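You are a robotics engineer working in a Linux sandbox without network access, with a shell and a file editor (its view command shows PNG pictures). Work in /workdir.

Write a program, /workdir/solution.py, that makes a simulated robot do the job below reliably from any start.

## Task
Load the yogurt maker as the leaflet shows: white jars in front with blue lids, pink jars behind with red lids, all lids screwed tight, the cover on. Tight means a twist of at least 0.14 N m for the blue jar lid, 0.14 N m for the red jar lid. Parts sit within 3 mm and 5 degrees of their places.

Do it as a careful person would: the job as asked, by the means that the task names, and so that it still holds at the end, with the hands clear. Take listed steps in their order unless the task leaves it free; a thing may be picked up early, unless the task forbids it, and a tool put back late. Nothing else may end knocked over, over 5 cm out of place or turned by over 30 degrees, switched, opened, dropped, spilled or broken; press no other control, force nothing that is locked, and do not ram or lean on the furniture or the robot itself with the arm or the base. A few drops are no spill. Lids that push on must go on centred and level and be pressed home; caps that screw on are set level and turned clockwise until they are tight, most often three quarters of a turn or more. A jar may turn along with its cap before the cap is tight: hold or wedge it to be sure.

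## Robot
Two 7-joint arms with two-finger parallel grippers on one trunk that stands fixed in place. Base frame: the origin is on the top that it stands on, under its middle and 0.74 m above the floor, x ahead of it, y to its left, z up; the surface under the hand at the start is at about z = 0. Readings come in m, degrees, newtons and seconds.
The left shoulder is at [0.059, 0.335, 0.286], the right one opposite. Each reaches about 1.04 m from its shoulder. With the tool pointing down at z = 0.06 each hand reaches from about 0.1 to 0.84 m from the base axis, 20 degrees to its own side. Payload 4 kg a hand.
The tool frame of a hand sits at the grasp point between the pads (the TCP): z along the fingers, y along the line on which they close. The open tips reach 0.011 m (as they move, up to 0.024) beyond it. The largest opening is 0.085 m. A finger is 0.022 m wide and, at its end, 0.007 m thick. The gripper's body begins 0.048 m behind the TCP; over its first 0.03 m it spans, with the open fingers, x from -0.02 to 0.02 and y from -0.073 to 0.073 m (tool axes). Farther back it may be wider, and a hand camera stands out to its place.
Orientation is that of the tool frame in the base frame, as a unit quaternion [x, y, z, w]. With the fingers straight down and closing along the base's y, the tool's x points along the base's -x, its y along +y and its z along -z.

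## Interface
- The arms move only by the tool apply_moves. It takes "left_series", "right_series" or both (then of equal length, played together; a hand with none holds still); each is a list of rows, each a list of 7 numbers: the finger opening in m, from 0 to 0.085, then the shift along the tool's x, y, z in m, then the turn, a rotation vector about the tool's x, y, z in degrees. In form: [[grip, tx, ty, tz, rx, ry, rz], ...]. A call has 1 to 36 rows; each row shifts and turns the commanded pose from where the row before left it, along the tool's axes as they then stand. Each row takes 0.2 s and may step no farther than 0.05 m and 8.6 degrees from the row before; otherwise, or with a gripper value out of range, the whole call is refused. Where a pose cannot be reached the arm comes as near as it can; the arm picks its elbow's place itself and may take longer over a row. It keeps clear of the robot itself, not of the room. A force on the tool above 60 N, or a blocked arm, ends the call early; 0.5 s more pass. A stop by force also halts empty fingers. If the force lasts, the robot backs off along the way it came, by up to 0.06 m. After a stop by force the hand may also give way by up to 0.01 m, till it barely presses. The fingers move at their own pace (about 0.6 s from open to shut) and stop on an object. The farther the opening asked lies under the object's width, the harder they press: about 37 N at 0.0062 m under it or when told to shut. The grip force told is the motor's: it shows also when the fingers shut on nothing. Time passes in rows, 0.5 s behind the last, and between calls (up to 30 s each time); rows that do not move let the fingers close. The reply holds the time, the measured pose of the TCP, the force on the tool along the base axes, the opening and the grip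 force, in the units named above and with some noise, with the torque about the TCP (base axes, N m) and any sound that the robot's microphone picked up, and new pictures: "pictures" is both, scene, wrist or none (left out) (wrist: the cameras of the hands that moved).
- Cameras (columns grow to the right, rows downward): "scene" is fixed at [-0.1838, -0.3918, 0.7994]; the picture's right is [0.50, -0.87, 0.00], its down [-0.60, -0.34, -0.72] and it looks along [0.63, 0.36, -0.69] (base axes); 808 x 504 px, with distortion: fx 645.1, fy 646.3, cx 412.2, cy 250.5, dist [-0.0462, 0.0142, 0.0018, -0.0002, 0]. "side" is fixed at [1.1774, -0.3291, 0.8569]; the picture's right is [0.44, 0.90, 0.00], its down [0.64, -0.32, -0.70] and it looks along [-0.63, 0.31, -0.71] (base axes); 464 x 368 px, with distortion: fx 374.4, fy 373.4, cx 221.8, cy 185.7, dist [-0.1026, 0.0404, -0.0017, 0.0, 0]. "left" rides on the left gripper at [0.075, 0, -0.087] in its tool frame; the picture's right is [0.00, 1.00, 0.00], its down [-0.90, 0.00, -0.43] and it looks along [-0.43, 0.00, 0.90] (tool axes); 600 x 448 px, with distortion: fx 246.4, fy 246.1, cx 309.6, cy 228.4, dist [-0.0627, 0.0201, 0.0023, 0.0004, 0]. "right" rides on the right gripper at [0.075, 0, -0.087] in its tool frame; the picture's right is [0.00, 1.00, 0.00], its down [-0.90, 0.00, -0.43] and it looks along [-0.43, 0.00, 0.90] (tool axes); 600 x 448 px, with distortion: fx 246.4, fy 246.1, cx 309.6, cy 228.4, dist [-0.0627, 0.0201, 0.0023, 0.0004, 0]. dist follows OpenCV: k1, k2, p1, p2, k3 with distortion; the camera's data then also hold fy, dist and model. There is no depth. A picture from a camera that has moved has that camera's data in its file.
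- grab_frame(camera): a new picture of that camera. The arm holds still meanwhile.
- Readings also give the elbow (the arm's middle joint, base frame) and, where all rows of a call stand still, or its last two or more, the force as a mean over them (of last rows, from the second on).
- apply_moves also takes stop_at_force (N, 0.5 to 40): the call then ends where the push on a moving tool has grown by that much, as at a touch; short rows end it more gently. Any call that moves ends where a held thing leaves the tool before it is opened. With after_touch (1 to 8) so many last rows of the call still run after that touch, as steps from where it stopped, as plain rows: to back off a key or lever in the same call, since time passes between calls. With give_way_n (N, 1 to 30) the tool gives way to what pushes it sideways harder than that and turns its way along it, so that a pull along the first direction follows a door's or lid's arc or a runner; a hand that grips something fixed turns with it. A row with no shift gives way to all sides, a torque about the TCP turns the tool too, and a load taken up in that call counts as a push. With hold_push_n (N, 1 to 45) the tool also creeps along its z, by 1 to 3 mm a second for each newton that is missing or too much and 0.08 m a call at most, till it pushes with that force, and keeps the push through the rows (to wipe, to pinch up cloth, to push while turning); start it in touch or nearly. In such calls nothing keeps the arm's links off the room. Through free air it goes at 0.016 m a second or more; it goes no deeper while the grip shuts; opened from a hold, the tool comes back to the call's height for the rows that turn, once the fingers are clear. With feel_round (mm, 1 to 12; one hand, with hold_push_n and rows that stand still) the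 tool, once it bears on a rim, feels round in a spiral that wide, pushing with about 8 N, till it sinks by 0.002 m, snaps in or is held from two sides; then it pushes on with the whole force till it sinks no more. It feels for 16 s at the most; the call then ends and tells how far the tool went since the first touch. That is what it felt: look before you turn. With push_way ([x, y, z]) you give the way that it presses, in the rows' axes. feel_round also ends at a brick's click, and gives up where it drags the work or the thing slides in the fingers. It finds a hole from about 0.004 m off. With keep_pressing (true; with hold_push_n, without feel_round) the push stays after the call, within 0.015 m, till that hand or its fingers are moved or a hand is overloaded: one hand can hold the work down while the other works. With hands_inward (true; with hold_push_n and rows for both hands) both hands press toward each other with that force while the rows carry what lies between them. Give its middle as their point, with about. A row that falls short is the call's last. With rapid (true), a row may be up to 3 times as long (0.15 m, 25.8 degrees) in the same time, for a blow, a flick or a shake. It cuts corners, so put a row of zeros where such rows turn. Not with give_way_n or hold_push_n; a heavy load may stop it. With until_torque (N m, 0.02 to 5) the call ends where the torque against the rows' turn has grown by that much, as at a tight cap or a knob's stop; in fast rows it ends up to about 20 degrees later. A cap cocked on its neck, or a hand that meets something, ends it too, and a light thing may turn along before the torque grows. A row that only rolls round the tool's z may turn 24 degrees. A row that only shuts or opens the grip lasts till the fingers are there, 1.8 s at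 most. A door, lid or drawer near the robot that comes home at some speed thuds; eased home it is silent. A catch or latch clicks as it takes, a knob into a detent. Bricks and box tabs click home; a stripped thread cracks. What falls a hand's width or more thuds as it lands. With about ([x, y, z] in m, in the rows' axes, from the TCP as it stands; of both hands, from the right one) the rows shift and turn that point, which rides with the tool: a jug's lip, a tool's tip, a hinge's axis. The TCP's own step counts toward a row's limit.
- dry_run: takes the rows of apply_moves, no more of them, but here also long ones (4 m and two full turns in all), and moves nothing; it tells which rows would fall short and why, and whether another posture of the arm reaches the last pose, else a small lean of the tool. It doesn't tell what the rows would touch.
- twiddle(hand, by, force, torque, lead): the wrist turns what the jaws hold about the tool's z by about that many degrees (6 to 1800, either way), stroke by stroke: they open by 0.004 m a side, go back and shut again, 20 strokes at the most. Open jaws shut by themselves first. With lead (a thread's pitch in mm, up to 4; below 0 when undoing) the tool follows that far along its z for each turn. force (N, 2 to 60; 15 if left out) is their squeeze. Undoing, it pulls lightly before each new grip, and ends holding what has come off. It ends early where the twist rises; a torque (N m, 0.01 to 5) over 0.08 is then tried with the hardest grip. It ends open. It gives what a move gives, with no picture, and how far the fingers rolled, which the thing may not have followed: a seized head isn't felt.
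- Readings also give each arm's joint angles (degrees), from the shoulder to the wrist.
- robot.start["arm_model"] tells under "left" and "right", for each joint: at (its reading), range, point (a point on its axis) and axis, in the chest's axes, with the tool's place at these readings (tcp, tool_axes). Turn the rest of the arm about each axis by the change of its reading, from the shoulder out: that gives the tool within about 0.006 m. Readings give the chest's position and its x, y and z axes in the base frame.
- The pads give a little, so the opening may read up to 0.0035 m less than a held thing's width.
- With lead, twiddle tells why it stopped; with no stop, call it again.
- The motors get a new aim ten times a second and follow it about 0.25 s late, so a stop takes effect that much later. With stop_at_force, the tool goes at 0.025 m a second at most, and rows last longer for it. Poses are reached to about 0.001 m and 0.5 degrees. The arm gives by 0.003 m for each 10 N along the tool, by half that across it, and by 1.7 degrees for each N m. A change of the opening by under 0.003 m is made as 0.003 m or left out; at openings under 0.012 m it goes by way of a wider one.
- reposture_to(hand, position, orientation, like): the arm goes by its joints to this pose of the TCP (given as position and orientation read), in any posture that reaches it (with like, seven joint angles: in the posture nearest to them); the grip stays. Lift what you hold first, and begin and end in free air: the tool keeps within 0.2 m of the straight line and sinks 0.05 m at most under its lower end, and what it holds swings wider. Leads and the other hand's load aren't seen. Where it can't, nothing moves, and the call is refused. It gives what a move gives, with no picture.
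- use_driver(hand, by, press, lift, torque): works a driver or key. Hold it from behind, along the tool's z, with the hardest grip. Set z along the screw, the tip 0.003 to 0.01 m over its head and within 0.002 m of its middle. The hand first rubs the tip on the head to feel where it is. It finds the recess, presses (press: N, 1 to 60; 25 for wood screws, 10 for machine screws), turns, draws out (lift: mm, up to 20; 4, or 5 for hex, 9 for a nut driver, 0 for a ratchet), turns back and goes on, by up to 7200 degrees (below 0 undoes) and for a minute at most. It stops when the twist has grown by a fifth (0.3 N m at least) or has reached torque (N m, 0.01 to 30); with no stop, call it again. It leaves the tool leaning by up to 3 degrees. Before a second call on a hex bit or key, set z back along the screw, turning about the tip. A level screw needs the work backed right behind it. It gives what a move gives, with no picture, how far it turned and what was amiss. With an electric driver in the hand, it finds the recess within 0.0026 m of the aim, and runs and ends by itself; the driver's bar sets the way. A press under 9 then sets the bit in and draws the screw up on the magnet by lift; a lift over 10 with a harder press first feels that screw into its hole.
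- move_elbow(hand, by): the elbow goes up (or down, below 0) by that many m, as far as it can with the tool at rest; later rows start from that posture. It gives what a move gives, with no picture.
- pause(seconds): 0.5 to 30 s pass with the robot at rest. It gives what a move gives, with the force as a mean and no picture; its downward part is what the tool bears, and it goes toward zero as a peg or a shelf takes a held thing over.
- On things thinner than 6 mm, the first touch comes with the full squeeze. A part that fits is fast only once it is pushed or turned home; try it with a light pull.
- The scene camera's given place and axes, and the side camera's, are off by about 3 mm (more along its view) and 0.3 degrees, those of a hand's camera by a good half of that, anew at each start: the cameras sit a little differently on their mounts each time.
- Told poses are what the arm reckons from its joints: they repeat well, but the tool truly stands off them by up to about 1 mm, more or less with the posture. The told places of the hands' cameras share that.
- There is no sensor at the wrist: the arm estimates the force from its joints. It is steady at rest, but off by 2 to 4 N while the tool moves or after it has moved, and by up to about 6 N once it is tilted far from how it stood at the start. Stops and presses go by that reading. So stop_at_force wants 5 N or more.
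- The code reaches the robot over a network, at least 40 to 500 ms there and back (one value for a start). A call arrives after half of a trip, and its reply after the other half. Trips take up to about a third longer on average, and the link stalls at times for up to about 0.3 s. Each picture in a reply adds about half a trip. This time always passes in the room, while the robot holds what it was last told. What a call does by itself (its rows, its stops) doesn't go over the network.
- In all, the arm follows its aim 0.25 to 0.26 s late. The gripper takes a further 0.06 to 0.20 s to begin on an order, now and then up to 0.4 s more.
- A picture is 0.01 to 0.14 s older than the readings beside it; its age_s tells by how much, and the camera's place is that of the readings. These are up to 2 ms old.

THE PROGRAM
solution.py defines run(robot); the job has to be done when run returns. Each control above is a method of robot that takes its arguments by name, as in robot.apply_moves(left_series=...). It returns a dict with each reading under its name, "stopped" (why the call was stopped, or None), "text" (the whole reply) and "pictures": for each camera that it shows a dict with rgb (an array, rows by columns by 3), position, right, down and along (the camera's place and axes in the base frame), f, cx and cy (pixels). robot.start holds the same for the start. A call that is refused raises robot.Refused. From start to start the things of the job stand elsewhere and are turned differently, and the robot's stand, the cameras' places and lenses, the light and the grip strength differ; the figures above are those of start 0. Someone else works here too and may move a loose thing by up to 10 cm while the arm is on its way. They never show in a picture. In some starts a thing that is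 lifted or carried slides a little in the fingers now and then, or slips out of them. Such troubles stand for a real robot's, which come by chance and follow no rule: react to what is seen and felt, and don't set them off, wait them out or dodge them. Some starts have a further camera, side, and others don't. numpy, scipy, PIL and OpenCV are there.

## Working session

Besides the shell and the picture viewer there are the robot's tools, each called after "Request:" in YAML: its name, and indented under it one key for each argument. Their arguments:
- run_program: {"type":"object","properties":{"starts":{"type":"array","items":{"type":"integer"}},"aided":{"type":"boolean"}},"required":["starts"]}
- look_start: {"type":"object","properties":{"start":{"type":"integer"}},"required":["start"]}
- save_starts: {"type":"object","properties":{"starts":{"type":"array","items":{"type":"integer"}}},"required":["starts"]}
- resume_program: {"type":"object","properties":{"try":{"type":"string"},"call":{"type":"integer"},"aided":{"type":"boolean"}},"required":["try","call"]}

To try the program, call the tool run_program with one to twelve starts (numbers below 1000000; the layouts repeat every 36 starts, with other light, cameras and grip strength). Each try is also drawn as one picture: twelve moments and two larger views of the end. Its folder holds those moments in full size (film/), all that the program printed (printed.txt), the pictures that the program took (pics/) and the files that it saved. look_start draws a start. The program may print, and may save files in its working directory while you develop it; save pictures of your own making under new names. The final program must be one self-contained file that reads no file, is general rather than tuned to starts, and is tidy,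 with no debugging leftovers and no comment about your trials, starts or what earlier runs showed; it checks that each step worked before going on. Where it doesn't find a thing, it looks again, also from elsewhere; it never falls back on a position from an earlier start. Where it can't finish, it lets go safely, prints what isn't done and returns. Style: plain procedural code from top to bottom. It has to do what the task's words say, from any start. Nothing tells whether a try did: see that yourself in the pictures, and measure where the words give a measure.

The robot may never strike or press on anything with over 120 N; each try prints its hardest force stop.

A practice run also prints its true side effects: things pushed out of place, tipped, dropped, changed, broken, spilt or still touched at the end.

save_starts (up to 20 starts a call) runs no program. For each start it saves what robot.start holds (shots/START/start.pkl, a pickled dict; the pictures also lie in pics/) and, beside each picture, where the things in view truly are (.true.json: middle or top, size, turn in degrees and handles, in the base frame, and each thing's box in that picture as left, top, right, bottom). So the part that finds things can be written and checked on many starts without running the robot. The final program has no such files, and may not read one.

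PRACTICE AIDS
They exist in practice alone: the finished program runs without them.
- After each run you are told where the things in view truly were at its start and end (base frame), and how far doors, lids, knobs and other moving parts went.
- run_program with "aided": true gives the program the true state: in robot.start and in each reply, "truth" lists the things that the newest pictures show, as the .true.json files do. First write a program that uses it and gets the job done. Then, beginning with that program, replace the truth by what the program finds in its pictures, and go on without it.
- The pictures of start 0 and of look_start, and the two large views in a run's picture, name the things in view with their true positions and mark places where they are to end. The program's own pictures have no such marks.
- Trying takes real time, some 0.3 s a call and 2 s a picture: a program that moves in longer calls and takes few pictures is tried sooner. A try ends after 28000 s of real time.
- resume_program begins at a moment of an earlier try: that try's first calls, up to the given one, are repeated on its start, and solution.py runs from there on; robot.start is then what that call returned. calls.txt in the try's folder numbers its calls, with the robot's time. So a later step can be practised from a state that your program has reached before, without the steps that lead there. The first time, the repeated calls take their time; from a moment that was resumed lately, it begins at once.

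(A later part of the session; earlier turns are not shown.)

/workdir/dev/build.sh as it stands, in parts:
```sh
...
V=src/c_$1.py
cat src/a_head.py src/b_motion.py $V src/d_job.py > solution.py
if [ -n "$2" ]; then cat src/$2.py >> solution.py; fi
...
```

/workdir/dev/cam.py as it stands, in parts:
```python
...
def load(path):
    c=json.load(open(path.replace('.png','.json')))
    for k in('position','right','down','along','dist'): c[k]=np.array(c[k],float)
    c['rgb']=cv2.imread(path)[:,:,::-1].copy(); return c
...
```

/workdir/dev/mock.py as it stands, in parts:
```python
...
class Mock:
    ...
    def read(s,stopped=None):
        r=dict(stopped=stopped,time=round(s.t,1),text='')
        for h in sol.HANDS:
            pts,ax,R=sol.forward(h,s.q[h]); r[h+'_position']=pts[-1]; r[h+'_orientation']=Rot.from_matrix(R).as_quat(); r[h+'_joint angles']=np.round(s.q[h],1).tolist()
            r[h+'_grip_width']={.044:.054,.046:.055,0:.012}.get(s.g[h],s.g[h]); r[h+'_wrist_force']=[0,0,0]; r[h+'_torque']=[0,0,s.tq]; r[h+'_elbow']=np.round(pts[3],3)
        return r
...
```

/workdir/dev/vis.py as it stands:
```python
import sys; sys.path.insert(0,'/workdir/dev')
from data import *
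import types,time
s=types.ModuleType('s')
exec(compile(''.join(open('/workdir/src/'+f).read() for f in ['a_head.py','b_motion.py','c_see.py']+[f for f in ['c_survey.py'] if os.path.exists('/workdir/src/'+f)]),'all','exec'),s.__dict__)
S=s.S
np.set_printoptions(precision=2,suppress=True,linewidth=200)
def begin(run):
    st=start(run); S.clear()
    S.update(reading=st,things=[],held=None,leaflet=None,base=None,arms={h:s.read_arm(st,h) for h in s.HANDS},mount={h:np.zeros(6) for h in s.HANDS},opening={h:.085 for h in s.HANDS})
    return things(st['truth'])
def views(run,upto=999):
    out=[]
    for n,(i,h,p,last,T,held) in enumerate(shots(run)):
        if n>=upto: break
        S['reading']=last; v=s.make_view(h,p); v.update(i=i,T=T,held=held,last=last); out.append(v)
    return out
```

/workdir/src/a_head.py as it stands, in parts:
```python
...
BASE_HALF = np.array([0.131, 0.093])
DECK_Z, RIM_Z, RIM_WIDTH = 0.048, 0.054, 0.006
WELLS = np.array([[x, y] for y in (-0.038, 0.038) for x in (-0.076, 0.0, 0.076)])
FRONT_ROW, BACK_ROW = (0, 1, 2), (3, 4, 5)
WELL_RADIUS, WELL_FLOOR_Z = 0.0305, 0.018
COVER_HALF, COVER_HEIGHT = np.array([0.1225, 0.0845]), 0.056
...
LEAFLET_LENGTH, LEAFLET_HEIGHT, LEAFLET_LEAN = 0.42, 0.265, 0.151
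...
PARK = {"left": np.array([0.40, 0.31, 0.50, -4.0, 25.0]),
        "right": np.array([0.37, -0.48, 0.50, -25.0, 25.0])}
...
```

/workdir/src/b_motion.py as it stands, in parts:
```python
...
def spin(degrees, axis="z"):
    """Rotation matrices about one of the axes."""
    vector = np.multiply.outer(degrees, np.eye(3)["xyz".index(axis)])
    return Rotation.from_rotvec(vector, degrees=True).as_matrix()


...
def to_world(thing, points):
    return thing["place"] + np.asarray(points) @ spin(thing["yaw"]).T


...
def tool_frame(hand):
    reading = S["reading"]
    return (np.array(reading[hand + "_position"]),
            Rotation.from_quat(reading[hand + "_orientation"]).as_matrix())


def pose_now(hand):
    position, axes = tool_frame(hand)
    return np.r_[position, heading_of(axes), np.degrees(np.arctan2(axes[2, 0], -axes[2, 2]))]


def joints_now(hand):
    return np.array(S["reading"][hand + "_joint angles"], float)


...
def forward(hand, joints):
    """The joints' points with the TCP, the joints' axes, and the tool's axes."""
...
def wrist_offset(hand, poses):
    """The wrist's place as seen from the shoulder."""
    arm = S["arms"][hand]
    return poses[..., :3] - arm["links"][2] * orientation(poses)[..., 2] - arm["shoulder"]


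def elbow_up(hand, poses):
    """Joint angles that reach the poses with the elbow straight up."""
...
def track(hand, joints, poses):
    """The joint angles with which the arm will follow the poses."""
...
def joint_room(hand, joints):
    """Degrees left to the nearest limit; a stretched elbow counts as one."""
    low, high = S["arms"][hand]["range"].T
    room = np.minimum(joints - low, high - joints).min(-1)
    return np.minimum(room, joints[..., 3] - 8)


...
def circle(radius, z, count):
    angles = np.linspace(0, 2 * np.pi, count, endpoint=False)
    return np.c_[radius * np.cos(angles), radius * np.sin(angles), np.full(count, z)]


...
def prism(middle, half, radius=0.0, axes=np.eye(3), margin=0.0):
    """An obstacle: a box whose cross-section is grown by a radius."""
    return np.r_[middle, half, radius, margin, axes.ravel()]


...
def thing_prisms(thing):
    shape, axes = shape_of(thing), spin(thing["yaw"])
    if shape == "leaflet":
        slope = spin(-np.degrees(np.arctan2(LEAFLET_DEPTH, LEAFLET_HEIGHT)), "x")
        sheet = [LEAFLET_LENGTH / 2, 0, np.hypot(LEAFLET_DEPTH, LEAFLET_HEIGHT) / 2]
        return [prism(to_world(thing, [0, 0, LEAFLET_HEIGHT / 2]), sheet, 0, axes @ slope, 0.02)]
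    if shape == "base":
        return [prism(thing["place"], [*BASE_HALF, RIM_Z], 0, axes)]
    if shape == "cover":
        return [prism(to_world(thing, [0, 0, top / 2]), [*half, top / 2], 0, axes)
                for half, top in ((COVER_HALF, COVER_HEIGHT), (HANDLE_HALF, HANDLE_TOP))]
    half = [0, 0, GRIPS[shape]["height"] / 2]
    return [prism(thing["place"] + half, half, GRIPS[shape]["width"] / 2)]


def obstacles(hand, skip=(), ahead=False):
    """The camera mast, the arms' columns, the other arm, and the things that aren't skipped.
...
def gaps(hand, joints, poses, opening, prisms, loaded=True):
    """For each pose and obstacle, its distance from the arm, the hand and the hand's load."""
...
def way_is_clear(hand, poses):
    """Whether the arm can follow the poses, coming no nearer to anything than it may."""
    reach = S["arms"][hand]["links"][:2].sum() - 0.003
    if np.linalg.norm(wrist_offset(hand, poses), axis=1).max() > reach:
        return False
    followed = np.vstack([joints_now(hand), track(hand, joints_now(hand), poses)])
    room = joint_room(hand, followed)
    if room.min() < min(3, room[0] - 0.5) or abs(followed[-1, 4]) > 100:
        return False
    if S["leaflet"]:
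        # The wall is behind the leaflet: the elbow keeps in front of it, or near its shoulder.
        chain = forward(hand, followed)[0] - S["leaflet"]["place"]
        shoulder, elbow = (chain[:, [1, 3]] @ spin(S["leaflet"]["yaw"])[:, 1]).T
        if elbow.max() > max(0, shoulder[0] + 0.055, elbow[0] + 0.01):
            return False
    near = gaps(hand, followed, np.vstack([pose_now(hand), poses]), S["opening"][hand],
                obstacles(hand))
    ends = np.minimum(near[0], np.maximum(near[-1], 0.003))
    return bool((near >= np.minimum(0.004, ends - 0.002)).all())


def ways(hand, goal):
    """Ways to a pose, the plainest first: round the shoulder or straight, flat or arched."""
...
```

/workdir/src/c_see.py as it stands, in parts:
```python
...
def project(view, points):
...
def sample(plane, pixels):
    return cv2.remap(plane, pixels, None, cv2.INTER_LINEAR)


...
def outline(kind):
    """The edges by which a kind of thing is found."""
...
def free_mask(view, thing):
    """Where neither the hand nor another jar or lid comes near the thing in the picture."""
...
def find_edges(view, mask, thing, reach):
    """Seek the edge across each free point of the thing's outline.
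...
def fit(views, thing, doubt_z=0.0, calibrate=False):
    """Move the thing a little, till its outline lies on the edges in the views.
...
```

```bash
cd /workdir && cat > dev/t3.py <<'E'
from vis import *
ims=[]
for run in sorted(glob.glob('runs/020_*')):
    T=begin(run); V=views(run,8); L=[t for t in T if t['kind']=='leaflet'][0]
    g=np.mgrid[.5:-.6:-.003,-.8:.7:.003]; P=s.to_world(L,np.dstack([g[1],g[0],0*g[0]]))
    tot=0;w=1e-6
    for v in V:
        uv=s.project(v,P); d=np.linalg.norm(P-v['position'],axis=2); k=(s.sample(v['free'],uv)/d**8)[...,None]; tot=tot+k*s.sample(v['rgb'],uv); w=w+k
    im=np.uint8(tot/w).copy()
    for y in(0,.193,.3): cv2.line(im,(0,int((.5-y)/.003)),(500,int((.5-y)/.003)),(255,0,255),1)
    for h in s.HANDS:
        q=(S['arms'][h]['shoulder']-L['place'])@s.spin(L['yaw']); cv2.circle(im,(int((q[0]+.8)/.003),int((.5-q[1])/.003)),5,(255,0,0),-1)
        if h=='left': print(run,'shoulder y',round(q[1],3),'yaw',L['yaw'])
    ims.append(im)
cv2.imwrite('dev/a.png',np.vstack([np.hstack(ims[i:i+4]) for i in(0,4,8)])[:,:,::-1])
E
python3 dev/t3.py
```

```text
runs/020_start1 shoulder y 0.094 yaw 0.0
runs/020_start10 shoulder y 0.145 yaw 4.0
runs/020_start14 shoulder y -0.16 yaw -53.0
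runs/020_start17 shoulder y -0.454 yaw -85.0
runs/020_start20 shoulder y 0.068 yaw -3.0
runs/020_start23 shoulder y -0.042 yaw -39.0
runs/020_start26 shoulder y 0.108 yaw 1.0
runs/020_start30 shoulder y -0.492 yaw -91.0
runs/020_start32 shoulder y -0.467 yaw -88.0
runs/020_start4 shoulder y 0.082 yaw -4.0
runs/020_start7 shoulder y 0.137 yaw 0.0
runs/020_start71 shoulder y 0.135 yaw 3.0
```

View /workdir/dev/a.png

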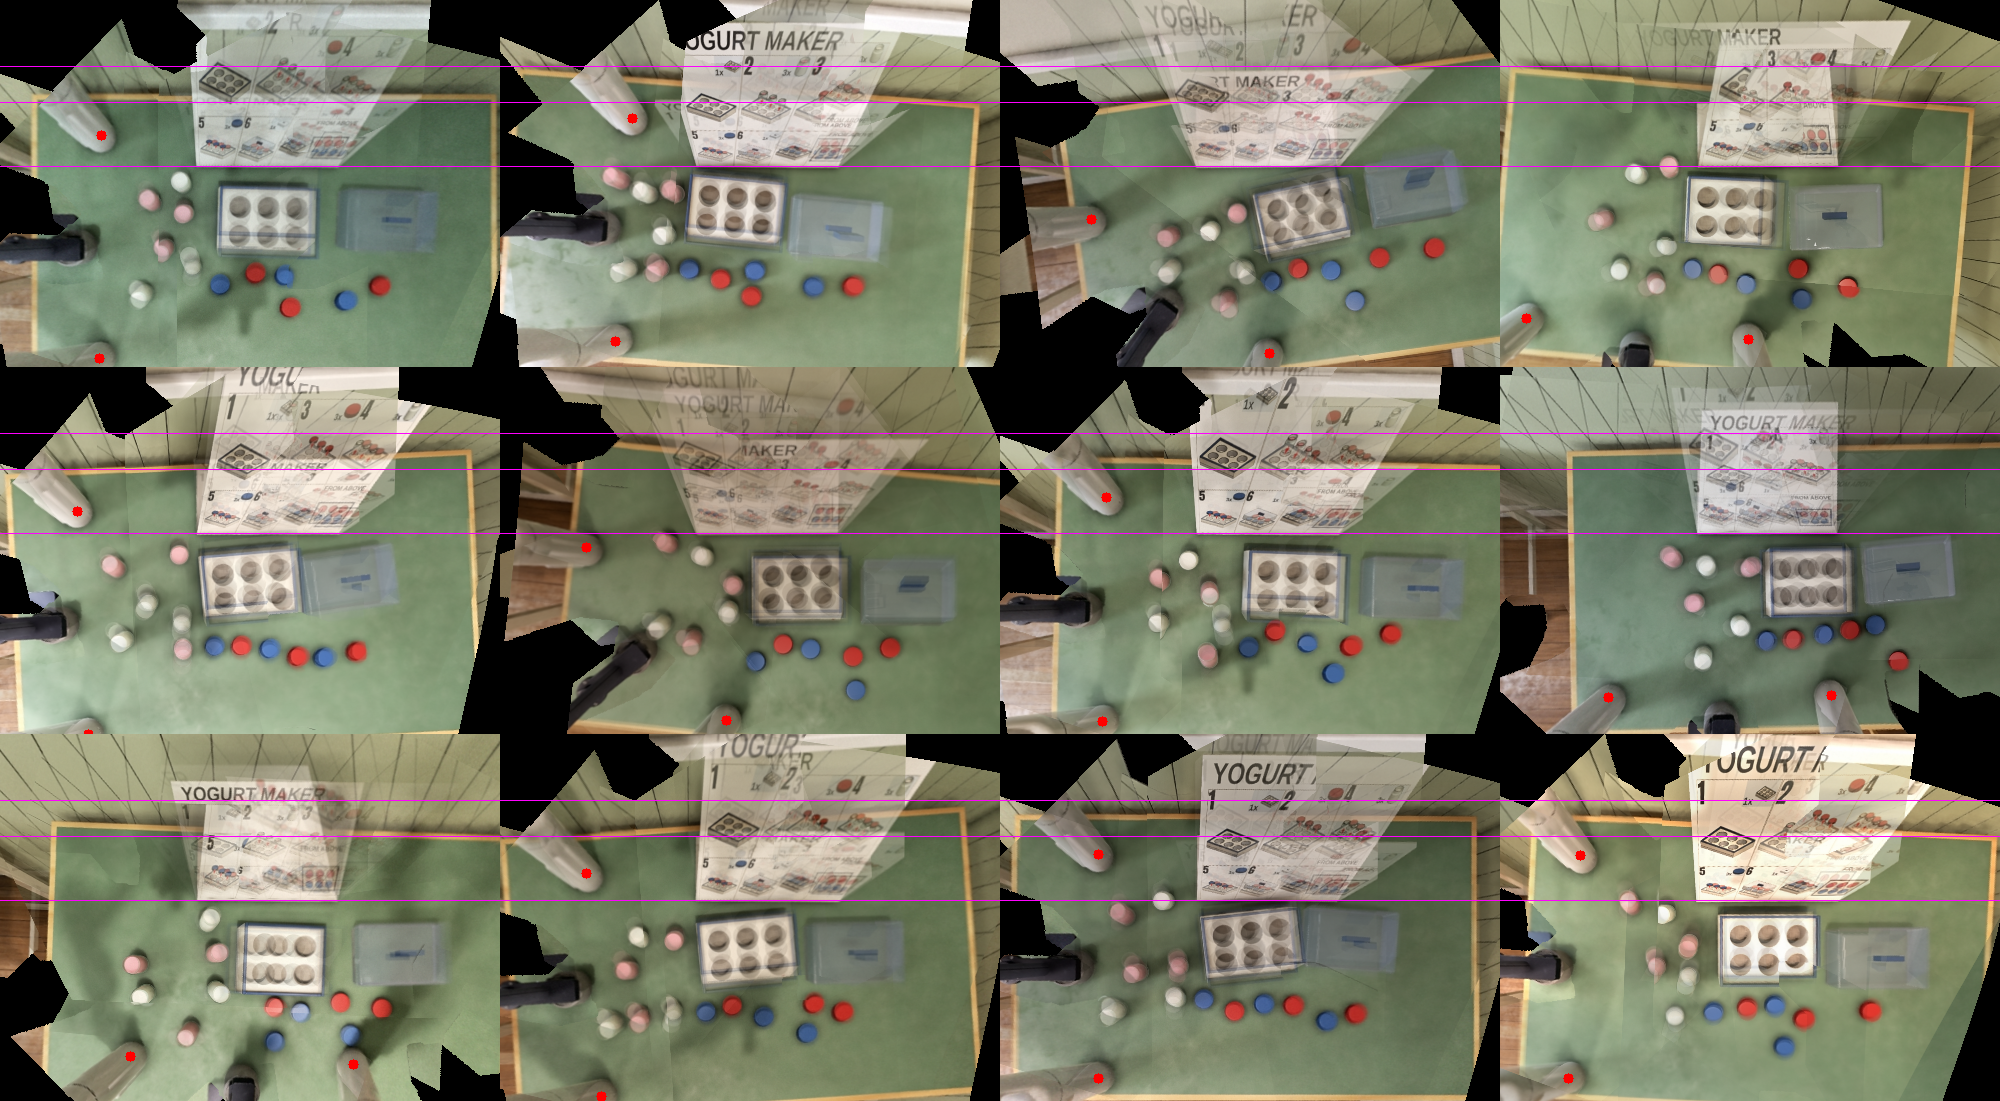

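```bash
cd /workdir && python3 - <<'E'
p='src/b_motion.py'; t=open(p).read()
old=t[t.index('    if shape == "leaflet":\n        slope'):t.index('    if shape == "base":\n        return [prism(thing["place"]')]
new='''    if shape == "leaflet":
        slope = axes @ spin(-np.degrees(np.arctan2(LEAFLET_LEAN, LEAFLET_HEIGHT)), "x")
        half = np.array([LEAFLET_LENGTH / 2, 0.05, np.hypot(LEAFLET_LEAN, LEAFLET_HEIGHT) / 2])
        return [prism(thing["place"] + slope @ (half * [0, 1, 1]), half, 0, slope, 0.015)]
'''
t=t.replace(old,new)
t=t.replace("if elbow.max() > max(0, shoulder[0] + 0.055, elbow[0] + 0.01):","if elbow.max() > max(0.1, shoulder[0] + 0.055, elbow[0] + 0.01):")
open(p,'w').write(t)
E
cat > dev/why.py <<'E'
from vis import *
def why(hand,goal):
    print('WHY',hand,'from',np.round(s.pose_now(hand),3),np.round(s.joints_now(hand)),'to',np.round(goal,3),np.round(s.elbow_up(hand,goal)))
    for k,w in enumerate(s.ways(hand,goal)):
        if k not in (0,1,2,3,8,10,16): continue
        q=np.vstack([s.joints_now(hand),s.track(hand,s.joints_now(hand),w)]); room=s.joint_room(hand,q); ob=s.obstacles(hand)
        near=s.gaps(hand,q,np.vstack([s.pose_now(hand),w]),S['opening'][hand],ob); bad=near-np.minimum(.004,near[0]-.002); i,j=np.unravel_index(bad.argmin(),bad.shape)
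        c=s.forward(hand,q)[0]; e=(c[:,3]-c[:,1])@s.spin(S['leaflet']['yaw'])[:,1]
        print('   ',k,s.way_is_clear(hand,w),'reach %.3f'%np.linalg.norm(s.wrist_offset(hand,w),axis=1).max(),'room %.0f@%d/%d'%(room.min(),room.argmin(),len(w)),np.round(q[room.argmin()]),'end',np.round(q[-1]),'elbow %.3f..%.3f max %.3f'%(e[0],e[-1],e.max()),'gap %.3f@%d ob%d'%(near[i,j],i,j),np.round(ob[j,:3],2))
if __name__=='__main__':
  for run in('runs/020_start7','runs/020_start10'):
    T=begin(run); S['things']=T; S['leaflet']=[t for t in T if t['kind']=='leaflet'][0]
    L=pickle.load(open(run+'/log.pkl','rb'))['log']; S['reading']=[e['reply'] for e in L if 'left_position' in e['reply']][-1]
    why('left',s.PARK['left'])
    for e in L:
        r=e['reply']
        if 'left_position' in r and ('left_series' in e['args'] or e['args'].get('hand')=='left'): print('  ',e['name'],r['left_joint angles'],r['left_elbow'],r['left_position'])
E
python3 dev/why.py
```

```text
WHY left from [ 0.5   0.07  0.25 69.22 -0.07] [ 43.  31.  22.  78. -12.  74. -90.] to [ 0.4   0.31  0.5  -4.   25.  ] [  4. -13.  -0.  87.   0.  81.  -0.]
    0 False reach 0.567 room 35@12/12 [ 41. -16.  24.  88.  12.  82. -11.] end [ 41. -16.  24.  88.  12.  82. -11.] elbow -0.147..0.073 max 0.073 gap 0.075@0 ob3 [0.06 0.34 0.  ]
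    1 False reach 0.578 room 35@11/11 [ 43. -16.  25.  88.  12.  82. -12.] end [ 43. -16.  25.  88.  12.  82. -12.] elbow -0.147..0.076 max 0.076 gap 0.075@0 ob3 [0.06 0.34 0.  ]
    2 False reach 0.561 room 36@15/15 [ 37. -15.  22.  88.  10.  81. -10.] end [ 37. -15.  22.  88.  10.  81. -10.] elbow -0.147..0.064 max 0.064 gap 0.029@6 ob24 [0.56 0.32 0.11]
    3 False reach 0.657 room 27@4/14 [ 49.  34.  19.  56.  -1.  90. -77.] end [ 45. -16.  27.  88.  13.  82. -13.] elbow -0.147..0.082 max 0.082 gap 0.073@3 ob3 [0.06 0.34 0.  ]
    8 False reach 0.589 room 24@11/13 [ 37.  -7.  23.  75.  11.  93. -21.] end [ 40. -15.  23.  88.  11.  82. -11.] elbow -0.147..0.070 max 0.070 gap 0.075@0 ob3 [0.06 0.34 0.  ]
    10 False reach 0.578 room 25@13/16 [ 31.  -9.  32.  78.   9.  92. -12.] end [ 37. -15.  22.  88.  10.  81. -10.] elbow -0.147..0.065 max 0.065 gap 0.075@0 ob3 [0.06 0.34 0.  ]
    16 False reach 0.742 room -34@14/20 [  4.  28.  16. -16. -10. 151. -16.] end [ 36. -15.  22.  88.  10.  81. -10.] elbow -0.147..0.063 max 0.063 gap 0.075@0 ob3 [0.06 0.34 0.  ]
   apply_moves [19.2, 5.8, -30.4, 84.1, 3.0, 90.7, -4.6] [0.0992, 0.323, 0.705] [0.3, 0.0798, 0.4004]
   apply_moves [11.3, 1.2, -22.5, 98.4, 7.1, 46.2, -11.9] [0.067, 0.3351, 0.7071] [0.4801, 0.0802, 0.4005]
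   apply_moves [-1.9, -12.9, -2.9, 87.3, -2.1, 80.5, 2.8] [-0.0351, 0.3321, 0.6959] [0.399, 0.3097, 0.5002]
   apply_moves [20.5, 31.2, -16.1, 76.3, 8.5, 73.7, 93.6] [0.2641, 0.26, 0.6469] [0.5022, 0.0731, 0.25]
   apply_moves [34.2, 33.1, 6.8, 83.2, -4.2, 64.0, 4.1] [0.254, 0.205, 0.638] [0.5023, 0.0725, 0.1898]
   apply_moves [49.1, 31.8, 32.4, 77.9, -17.1, 74.9, -85.6] [0.2119, 0.164, 0.6419] [0.5018, 0.0725, 0.2493]
   move_elbow [43.1, 30.6, 22.0, 77.6, -11.5, 73.8, -89.9] [0.2221, 0.1871, 0.6471] [0.5019, 0.0727, 0.249]
   move_elbow [43.1, 30.6, 22.0, 77.6, -11.6, 73.8, -89.9] [0.222, 0.1858, 0.6468] [0.5018, 0.0726, 0.2489]
WHY left from [ 0.39  0.09  0.25 62.67 -0.14] [ 60.  18.  30.  98. -10.  67. -89.] to [ 0.4   0.31  0.5  -4.   25.  ] [  4. -13.  -0.  87.   0.  81.  -0.]
    0 False reach 0.537 room 33@11/11 [ 60. -19.  34.  88.  20.  84. -20.] end [ 60. -19.  34.  88.  20.  84. -20.] elbow -0.117..0.121 max 0.121 gap 0.081@11 ob3 [0.06 0.34 0.  ]
    1 False reach 0.537 room 33@10/10 [ 62. -19.  35.  88.  20.  84. -20.] end [ 62. -19.  35.  88.  20.  84. -20.] elbow -0.117..0.125 max 0.125 gap 0.080@10 ob3 [0.06 0.34 0.  ]
    2 False reach 0.537 room 34@13/13 [ 56. -18.  32.  88.  18.  83. -18.] end [ 56. -18.  32.  88.  18.  83. -18.] elbow -0.117..0.111 max 0.111 gap 0.044@6 ob24 [0.46 0.34 0.11]
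    3 False reach 0.568 room 32@12/12 [ 64. -20.  35.  88.  21.  85. -21.] end [ 64. -20.  35.  88.  21.  85. -21.] elbow -0.117..0.129 max 0.129 gap 0.080@12 ob3 [0.06 0.34 0.  ]
    8 False reach 0.586 room 22@10/12 [ 57. -11.  35.  76.  16.  95. -28.] end [ 60. -19.  34.  88.  19.  84. -19.] elbow -0.117..0.119 max 0.119 gap 0.081@12 ob3 [0.06 0.34 0.  ]
    10 False reach 0.586 room 23@12/14 [ 54. -12.  42.  76.  15.  94. -17.] end [ 57. -18.  33.  88.  18.  83. -18.] elbow -0.117..0.113 max 0.113 gap 0.081@14 ob3 [0.06 0.34 0.  ]
    16 False reach 0.741 room -20@13/19 [ 22.  15.  35.  13. -10. 137. -13.] end [ 57. -18.  32.  88.  18.  83. -18.] elbow -0.117..0.112 max 0.112 gap 0.082@19 ob3 [0.06 0.34 0.  ]
   apply_moves [25.2, 5.4, -23.3, 84.1, 2.1, 90.9, -3.7] [0.096, 0.32, 0.7051] [0.3004, 0.0798, 0.4008]
   apply_moves [17.5, 0.9, -16.1, 98.8, 6.6, 45.9, -11.4] [0.0659, 0.3341, 0.707] [0.4803, 0.0804, 0.4005]
   apply_moves [4.7, -12.9, 1.1, 87.4, 0.1, 80.4, 0.7] [-0.033, 0.3429, 0.6961] [0.4, 0.3086, 0.4998]
   apply_moves [27.6, 17.1, -11.6, 97.3, 3.7, 66.0, 96.7] [0.1711, 0.2779, 0.688] [0.3859, 0.0879, 0.2513]
   apply_moves [43.0, 20.6, 8.8, 104.4, -3.8, 55.2, 4.6] [0.1729, 0.232, 0.679] [0.3861, 0.087, 0.1903]
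   apply_moves [59.7, 17.5, 30.6, 98.4, -9.6, 66.6, -89.1] [0.131, 0.221, 0.6859] [0.3863, 0.0866, 0.2511]
   move_elbow [59.5, 17.7, 30.5, 98.3, -9.7, 66.8, -89.0] [0.1321, 0.2199, 0.6861] [0.3863, 0.0869, 0.2506]
```

```bash
cd /workdir && cat > dev/t4.py <<'E'
from vis import *
from multiprocessing import Pool
import copy
cv2.setNumThreads(1)
def one(run):
    rng=np.random.default_rng(1)
    T=begin(run); V=views(run,14); out=run[9:]
    S['things']=copy.deepcopy(T)
    for t in S['things']:
        t['place'][:2]+=rng.normal(0,.002,2); t['yaw']+=rng.normal(0,1)
    base=S['base']=[t for t in S['things'] if t['kind']=='base'][0]; tb=[t for t in T if t['kind']=='base'][0]
    q=s.fit(V[:8],base); out+=' survey q%.2f %s %.1f'%(q,(base['place']-tb['place'])[:2]*1e3,base['yaw']-tb['yaw'])
    for W in(V[8:11],V[11:14]):
        if not W: continue
        t0=time.time()
        q=s.fit(W,base,calibrate=True); h=W[0]['hand']
        out+='\n   %s q%.2f %s %.1f mount %s %s %.2fs'%(h,q,(base['place']-tb['place'])[:2]*1e3,base['yaw']-tb['yaw'],S['mount'][h][:3]*1e3,np.degrees(S['mount'][h][3:]),time.time()-t0)
        for v in W:
            b=copy.deepcopy(base); q=s.fit([v],b); out+=' |%.2f %s'%(q,np.round((b['place']-base['place'])[:2]*1e3,1))
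    return out
for o in Pool(2).imap(one,sorted(glob.glob('runs/020_*'))): print(o)
E
OMP_NUM_THREADS=1 python3 dev/t4.py
```

```text
start1 survey q0.85 [-1.34  0.02] 0.4
   left q0.84 [-1.64 -1.15] 0.5 mount [ 0.53 -0.52 -2.65] [-0.07  0.1   0.04] 0.04s |0.89 [ 0. -0.] |0.84 [-0.1 -0.1] |0.87 [-0.   0.4]
   right q0.88 [-1.36  0.88] 0.3 mount [-1.27  0.6  -1.24] [0.02 0.05 0.03] 0.04s |0.90 [-0.  0.] |0.81 [0. 0.] |0.89 [-0. -0.]
start10 survey q0.74 [-1.89  0.02] -0.5
   left q0.88 [-1.12 -0.73] -0.5 mount [ 1.57  0.61 -2.68] [-0.02 -0.2  -0.12] 0.04s |0.85 [-0.1  0.1] |0.84 [ 0.1 -0.1] |0.95 [-0.2 -0.2]
start14 survey q0.82 [-0.32 -0.14] 0.1
   left q0.86 [-1.27  0.25] 0.2 mount [ 2.97 -2.19  2.17] [-0.24 -0.25 -0.15] 0.04s |0.87 [-0.1  0.1] |0.81 [0.1 0. ] |0.94 [-0.2 -0.3]
   right q0.91 [ 0.39 -0.13] 0.0 mount [ 0.4   0.95 -1.06] [-0.23 -0.01 -0.01] 0.04s |0.90 [-0.   0.1] |0.89 [0.1 0. ] |0.93 [-0.1 -0.1]
start17 survey q0.71 [1.25 0.55] -0.1
   left q0.88 [ 1.83 -0.22] 0.4 mount [ 0.45  0.28 -4.12] [-0.32  0.08  0.04] 0.04s |0.92 [-0.  0.] |0.84 [0. 0.] |0.88 [-0. -0.]
   right q0.88 [ 0.21 -0.77] 0.4 mount [ 0.63  0.31 -2.42] [-0.05  0.06  0.04] 0.04s |0.93 [0.  0.1] |0.81 [ 0.1 -0.2] |0.89 [-0.1  0. ]
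start20 survey q0.83 [-1.61  0.58] -0.1
   left q0.88 [-2.06 -0.59] -0.2 mount [1.89 0.3  0.25] [-0.09 -0.04 -0.04] 0.04s |0.89 [ 0.1 -0. ] |0.84 [-0.1 -0. ] |0.92 [-0.   0.3]
   right q0.85 [0.16 1.36] 0.0 mount [-0.35 -0.53 -1.37] [ 0.01 -0.02 -0.01] 0.04s |0.91 [ 0.  -0.1] |0.77 [-0.1 -0.1] |0.88 [0.1 0.2]
start23 survey q0.69 [ 1.85 -0.65] 0.4
   left q0.86 [ 0.55 -0.29] 0.3 mount [-2.3   1.24 -2.36] [-0.18  0.02  0.03] 0.04s |0.88 [-0. -0.] |0.81 [-0.  0.] |0.93 [0.1 0.1]
   right q0.92 [1.   0.59] 0.3 mount [ 1.28  0.74 -4.37] [-0.3  -0.06 -0.04] 0.04s |0.89 [-0.1 -0.1] |0.90 [-0.   0.1] |0.94 [0.2 0. ]
start26 survey q0.78 [2.1  0.32] 0.1
   left q0.87 [ 0.53 -0.93] -0.1 mount [ 1.82  0.21 -3.64] [-0.23 -0.07 -0.05] 0.04s |0.88 [ 0. -0.] |0.86 [-0.1 -0. ] |0.92 [0.  0.4]
   right q0.89 [ 0.89 -0.19] 0.0 mount [ 0.14 -0.43  1.48] [-0.33 -0.13 -0.06] 0.04s |0.96 [0.  0.1] |0.83 [ 0.1 -0.1] |0.85 [-0.2 -0. ]
start30 survey q0.75 [ 0.84 -1.29] 0.4
   left q0.89 [-0.23 -1.38] 0.4 mount [-0.84 -2.7  -1.81] [-0.26  0.04  0.02] 0.04s |0.96 [-0. -0.] |0.81 [-0.1  0.1] |0.86 [ 0.1 -0. ]
   right q0.90 [0.78 1.09] 0.3 mount [-0.01 -1.29 -5.98] [-0.34  0.14  0.06] 0.04s |0.97 [ 0.1 -0. ] |0.83 [-0.1 -0. ] |0.89 [0.  0.1]
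start32 survey q0.79 [-0.8   0.93] -0.2
   left q0.89 [-1.16  0.32] -0.1 mount [ 1.81  0.47 -2.4 ] [ 0.03 -0.25 -0.12] 0.04s |0.89 [-0.2 -0. ] |0.84 [0.1 0.2] |0.91 [ 0.3 -0.2]
   right q0.86 [0.82 0.58] 0.0 mount [ 1.59  0.82 -3.79] [-0.31 -0.07 -0.06] 0.05s |0.87 [0.4 0.1] |0.81 [ 0.1 -0.2] |0.88 [-0.1  0.1]
start4 survey q0.74 [ 2.11 -2.25] 0.2
   left q0.89 [-0.35 -1.38] 0.5 mount [ 1.95  1.74 -0.85] [-0.2  -0.15 -0.1 ] 0.04s |0.89 [-0.   0.1] |0.85 [ 0.1 -0.1] |0.86 [-0.2 -0.1]
   right q0.85 [-0.91 -0.11] 0.1 mount [ 1.93  1.46 -3.12] [ 0.01 -0.13 -0.08] 0.04s |0.89 [ 0.  -0.1] |0.82 [-0.1  0.1] |0.87 [0.1 0.1]
start7 survey q0.70 [-0.86 -1.14] -0.9
   left q0.90 [-1.37 -0.44] -0.7 mount [-1.53 -0.27 -2.49] [ 0.08 -0.1  -0.03] 0.04s |0.88 [0.  0.1] |0.87 [ 0.  -0.1] |0.96 [-0.3  0.1]
start71 survey q0.72 [-0.86  1.28] 0.6
   left q0.88 [-0.74 -0.54] 0.2 mount [ 0.68  2.04 -3.85] [-0.23  0.11  0.04] 0.04s |0.89 [0.1 0. ] |0.81 [-0.1 -0.2] |0.95 [-0.1  0.3]
   right q0.87 [-2.3   2.33] 0.3 mount [ 0.79 -0.31 -2.46] [-0.38 -0.07 -0.03] 0.04s |0.97 [-0.  0.] |0.76 [0.2 0.1] |0.81 [-0.  -0.2]
```

```bash
cd /workdir && cat > dev/t5.py <<'E'
from vis import *
import copy
from scipy.optimize import least_squares
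# global bundle: shared dims + per hand mount + per hand base pose
obs=[]
def edges(view,mask,thing,reach):
    rows=s.outline(thing['kind']); old=s.outline
    pts,rates,miss=s.find_edges(view,mask,thing,reach); return pts,rates,miss
A=[];B=[];n=0
for run in sorted(glob.glob('runs/020_*')):
    T=begin(run); V=views(run,14); S['things']=copy.deepcopy(T); base=S['base']=[t for t in S['things'] if t['kind']=='base'][0]
    for W in(V[8:11],V[11:14]):
        if not W: continue
        s.fit(W,base,calibrate=True); s.fit(W,base,calibrate=True); m=S['mount'][W[0]['hand']].copy()
        for v in W:
            P,R,M=s.find_edges(v,s.free_mask(v,base),base,.003); ok=np.abs(M)<2.5; P,R,M=P[ok],R[ok],M[ok]
            loc=(P-base['place'])@s.spin(base['yaw']); Rl=R@s.spin(base['yaw'])
            ax,ay=np.abs(loc[:,0]),np.abs(loc[:,1]); hx,hy=s.BASE_HALF; w=s.RIM_WIDTH
            ox,oy=np.isclose(ax,hx),np.isclose(ay,hy); ix,iy=np.isclose(ax,hx-w),np.isclose(ay,hy-w); well=~(ox|oy|ix|iy)
            c=s.WELLS[np.linalg.norm(loc[:,None,:2]-s.WELLS,axis=2).argmin(1)]; sc=np.linalg.norm(Rl[:,:2],axis=1)
            top=np.isclose(loc[:,2],s.RIM_Z)
            F=np.c_[ox*sc,oy*sc,ix*sc,iy*sc,well*sc,well*Rl[:,0]*np.sign(c[:,0]),well*Rl[:,1]*np.sign(c[:,1]),top*R[:,2],(~top&(ox|oy))*R[:,2],(~top&(ix|iy))*R[:,2],well*R[:,2],(ox|oy)*1e3,(ix|iy)*1e3,well*1e3]
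            own=np.c_[R[:,:2],np.cross(P-base['place'],R)[:,2],-R@v['axes'],-np.cross(P-v['position'],R)@v['axes']]
            A.append((n,F,own,M,m))
        n+=1
names='outx outy inx iny rad wx wy ztop zout zin zwell pxout pxin pxwell'.split()
for use in (list(range(7)),list(range(11)),list(range(14))):
    rows=[];rhs=[];ms={}
    for k,F,own,M,m in A:
        X=np.zeros((len(M),len(use)+9*n)); X[:,:len(use)]=F[:,use]; X[:,len(use)+9*k:len(use)+9*k+9]=own; rows.append(X/.5); rhs.append(M/.5); ms[k]=m
    for k,m in ms.items():
        X=np.zeros((6,len(use)+9*n)); sd=np.repeat([.002,.003],3); X[:,len(use)+9*k+3:len(use)+9*k+9]=np.diag(1/sd)*5; rows.append(X); rhs.append(-m/sd*5)
    X=np.vstack(rows);y=np.concatenate(rhs); w=np.ones(len(y))
    for _ in range(5):
        x=np.linalg.lstsq(X*w[:,None],y*w,rcond=None)[0]; r=y-X@x; w=1/np.sqrt(1+(r/1.5)**2); w[-6*n:]=1
    print({names[u]:round(x[i]*1e3,2) for i,u in enumerate(use)},'mad px',np.median(np.abs(r))*.5)
    mm=np.array([ms[k]+x[len(use)+9*k+3:len(use)+9*k+9] for k in ms]); print('  mount mean',mm.mean(0)*1e3,'sd',mm.std(0)*1e3)
E
python3 dev/t5.py
```

```text
{'outx': np.float64(-0.54), 'outy': np.float64(-0.09), 'inx': np.float64(1.42), 'iny': np.float64(1.62), 'rad': np.float64(-0.91), 'wx': np.float64(-0.26), 'wy': np.float64(-0.19)} mad px 0.2508139247806992
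  mount mean [ 0.3   0.41 -0.12 -0.81  0.12 -0.  ] sd [0.92 1.03 1.78 1.09 0.86 0.38]
{'outx': np.float64(-0.27), 'outy': np.float64(0.12), 'inx': np.float64(0.99), 'iny': np.float64(1.32), 'rad': np.float64(-0.82), 'wx': np.float64(-0.05), 'wy': np.float64(-0.09), 'ztop': np.float64(-0.79), 'zout': np.float64(10.44), 'zin': np.float64(-1.24), 'zwell': np.float64(-1.04)} mad px 0.24656441824022035
  mount mean [ 0.31  0.15  0.07 -0.7   0.11 -0.01] sd [0.92 1.03 1.8  1.07 0.85 0.37]
{'outx': np.float64(-0.68), 'outy': np.float64(-0.35), 'inx': np.float64(0.7), 'iny': np.float64(0.92), 'rad': np.float64(-1.06), 'wx': np.float64(-0.08), 'wy': np.float64(-0.11), 'ztop': np.float64(-1.15), 'zout': np.float64(12.68), 'zin': np.float64(-0.46), 'zwell': np.float64(-0.93), 'pxout': np.float64(0.53), 'pxin': np.float64(0.57), 'pxwell': np.float64(0.2)} mad px 0.2377111877622069
  mount mean [ 0.28  0.17  0.08 -0.79  0.16  0.02] sd [0.93 1.03 1.81 1.08 0.85 0.38]
```

```bash
cd /workdir && sed -i 's/DECK_Z, RIM_Z, RIM_WIDTH = 0.048, 0.054, 0.006/DECK_Z, RIM_Z, RIM_WIDTH = 0.048, 0.054, 0.0075/; s/WELL_RADIUS, WELL_FLOOR_Z = 0.0305, 0.018/WELL_RADIUS, WELL_FLOOR_Z = 0.0296, 0.018/' src/a_head.py && cat >> dev/vis.py <<'E'
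def draw(v,things,reach=.002,scale=2,crop=None):
    im=cv2.resize(v['rgb'],None,fx=scale,fy=scale,interpolation=cv2.INTER_CUBIC)
    for t in things:
        P,R,M=s.find_edges(v,s.free_mask(v,t),t,reach)
        for uv,m in zip(s.project(v,P),M):
            cv2.circle(im,tuple(np.int32(np.rint((uv+.5)*scale-.5)).tolist()),1,(255,0,255) if np.isnan(m) else (0,255,0) if abs(m)<1.5 else (255,255,0),-1)
    if crop: im=im[crop[1]*scale:crop[3]*scale,crop[0]*scale:crop[2]*scale]
    return im.copy()
def sheet(ims,cols,out='/workdir/dev/a.png'):
    ims=list(ims)
    while len(ims)%cols: ims.append(ims[0]*0)
    cv2.imwrite(out,np.vstack([np.hstack(ims[i:i+cols]) for i in range(0,len(ims),cols)])[:,:,::-1])
E
cat > dev/t6.py <<'E'
from vis import *
import copy
run=sys.argv[1]
T=begin(run); V=views(run); ims=[]; seen=set()
for v in V[8:]:
    S['things']=copy.deepcopy(v['T']); S['reading']=v['last']; p,ax=s.tool_frame(v['hand'])
    for t in S['things']:
        if t['place'][2]>.01 and t['place'][2]<.08: t['well']=0
    t=min([t for t in S['things'] if t['kind'] not in('base','leaflet')],key=lambda t:np.linalg.norm(t['place'][:2]-(p+ax[:,2]*(p[2]-t['place'][2]-.02)*0)[:2])+.2*abs(t['place'][2]-p[2]))
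    key=(t['kind'],bool(v['held']),t['well'])
    if key in seen: continue
    seen.add(key); old=t['place'].copy(); q=s.fit([v],t)
    im=draw(v,[t],crop=(160,60,460,360)); cv2.putText(im,'%d %s q%.2f %s'%(v['i'],t['kind'],q,np.round((t['place']-old)[:2]*1e3,1)),(5,20),0,.7,(255,255,0),2); ims.append(im)
sheet(ims[:12],4)
E
python3 dev/t6.py runs/015_start29
```

```text
(no output)
```

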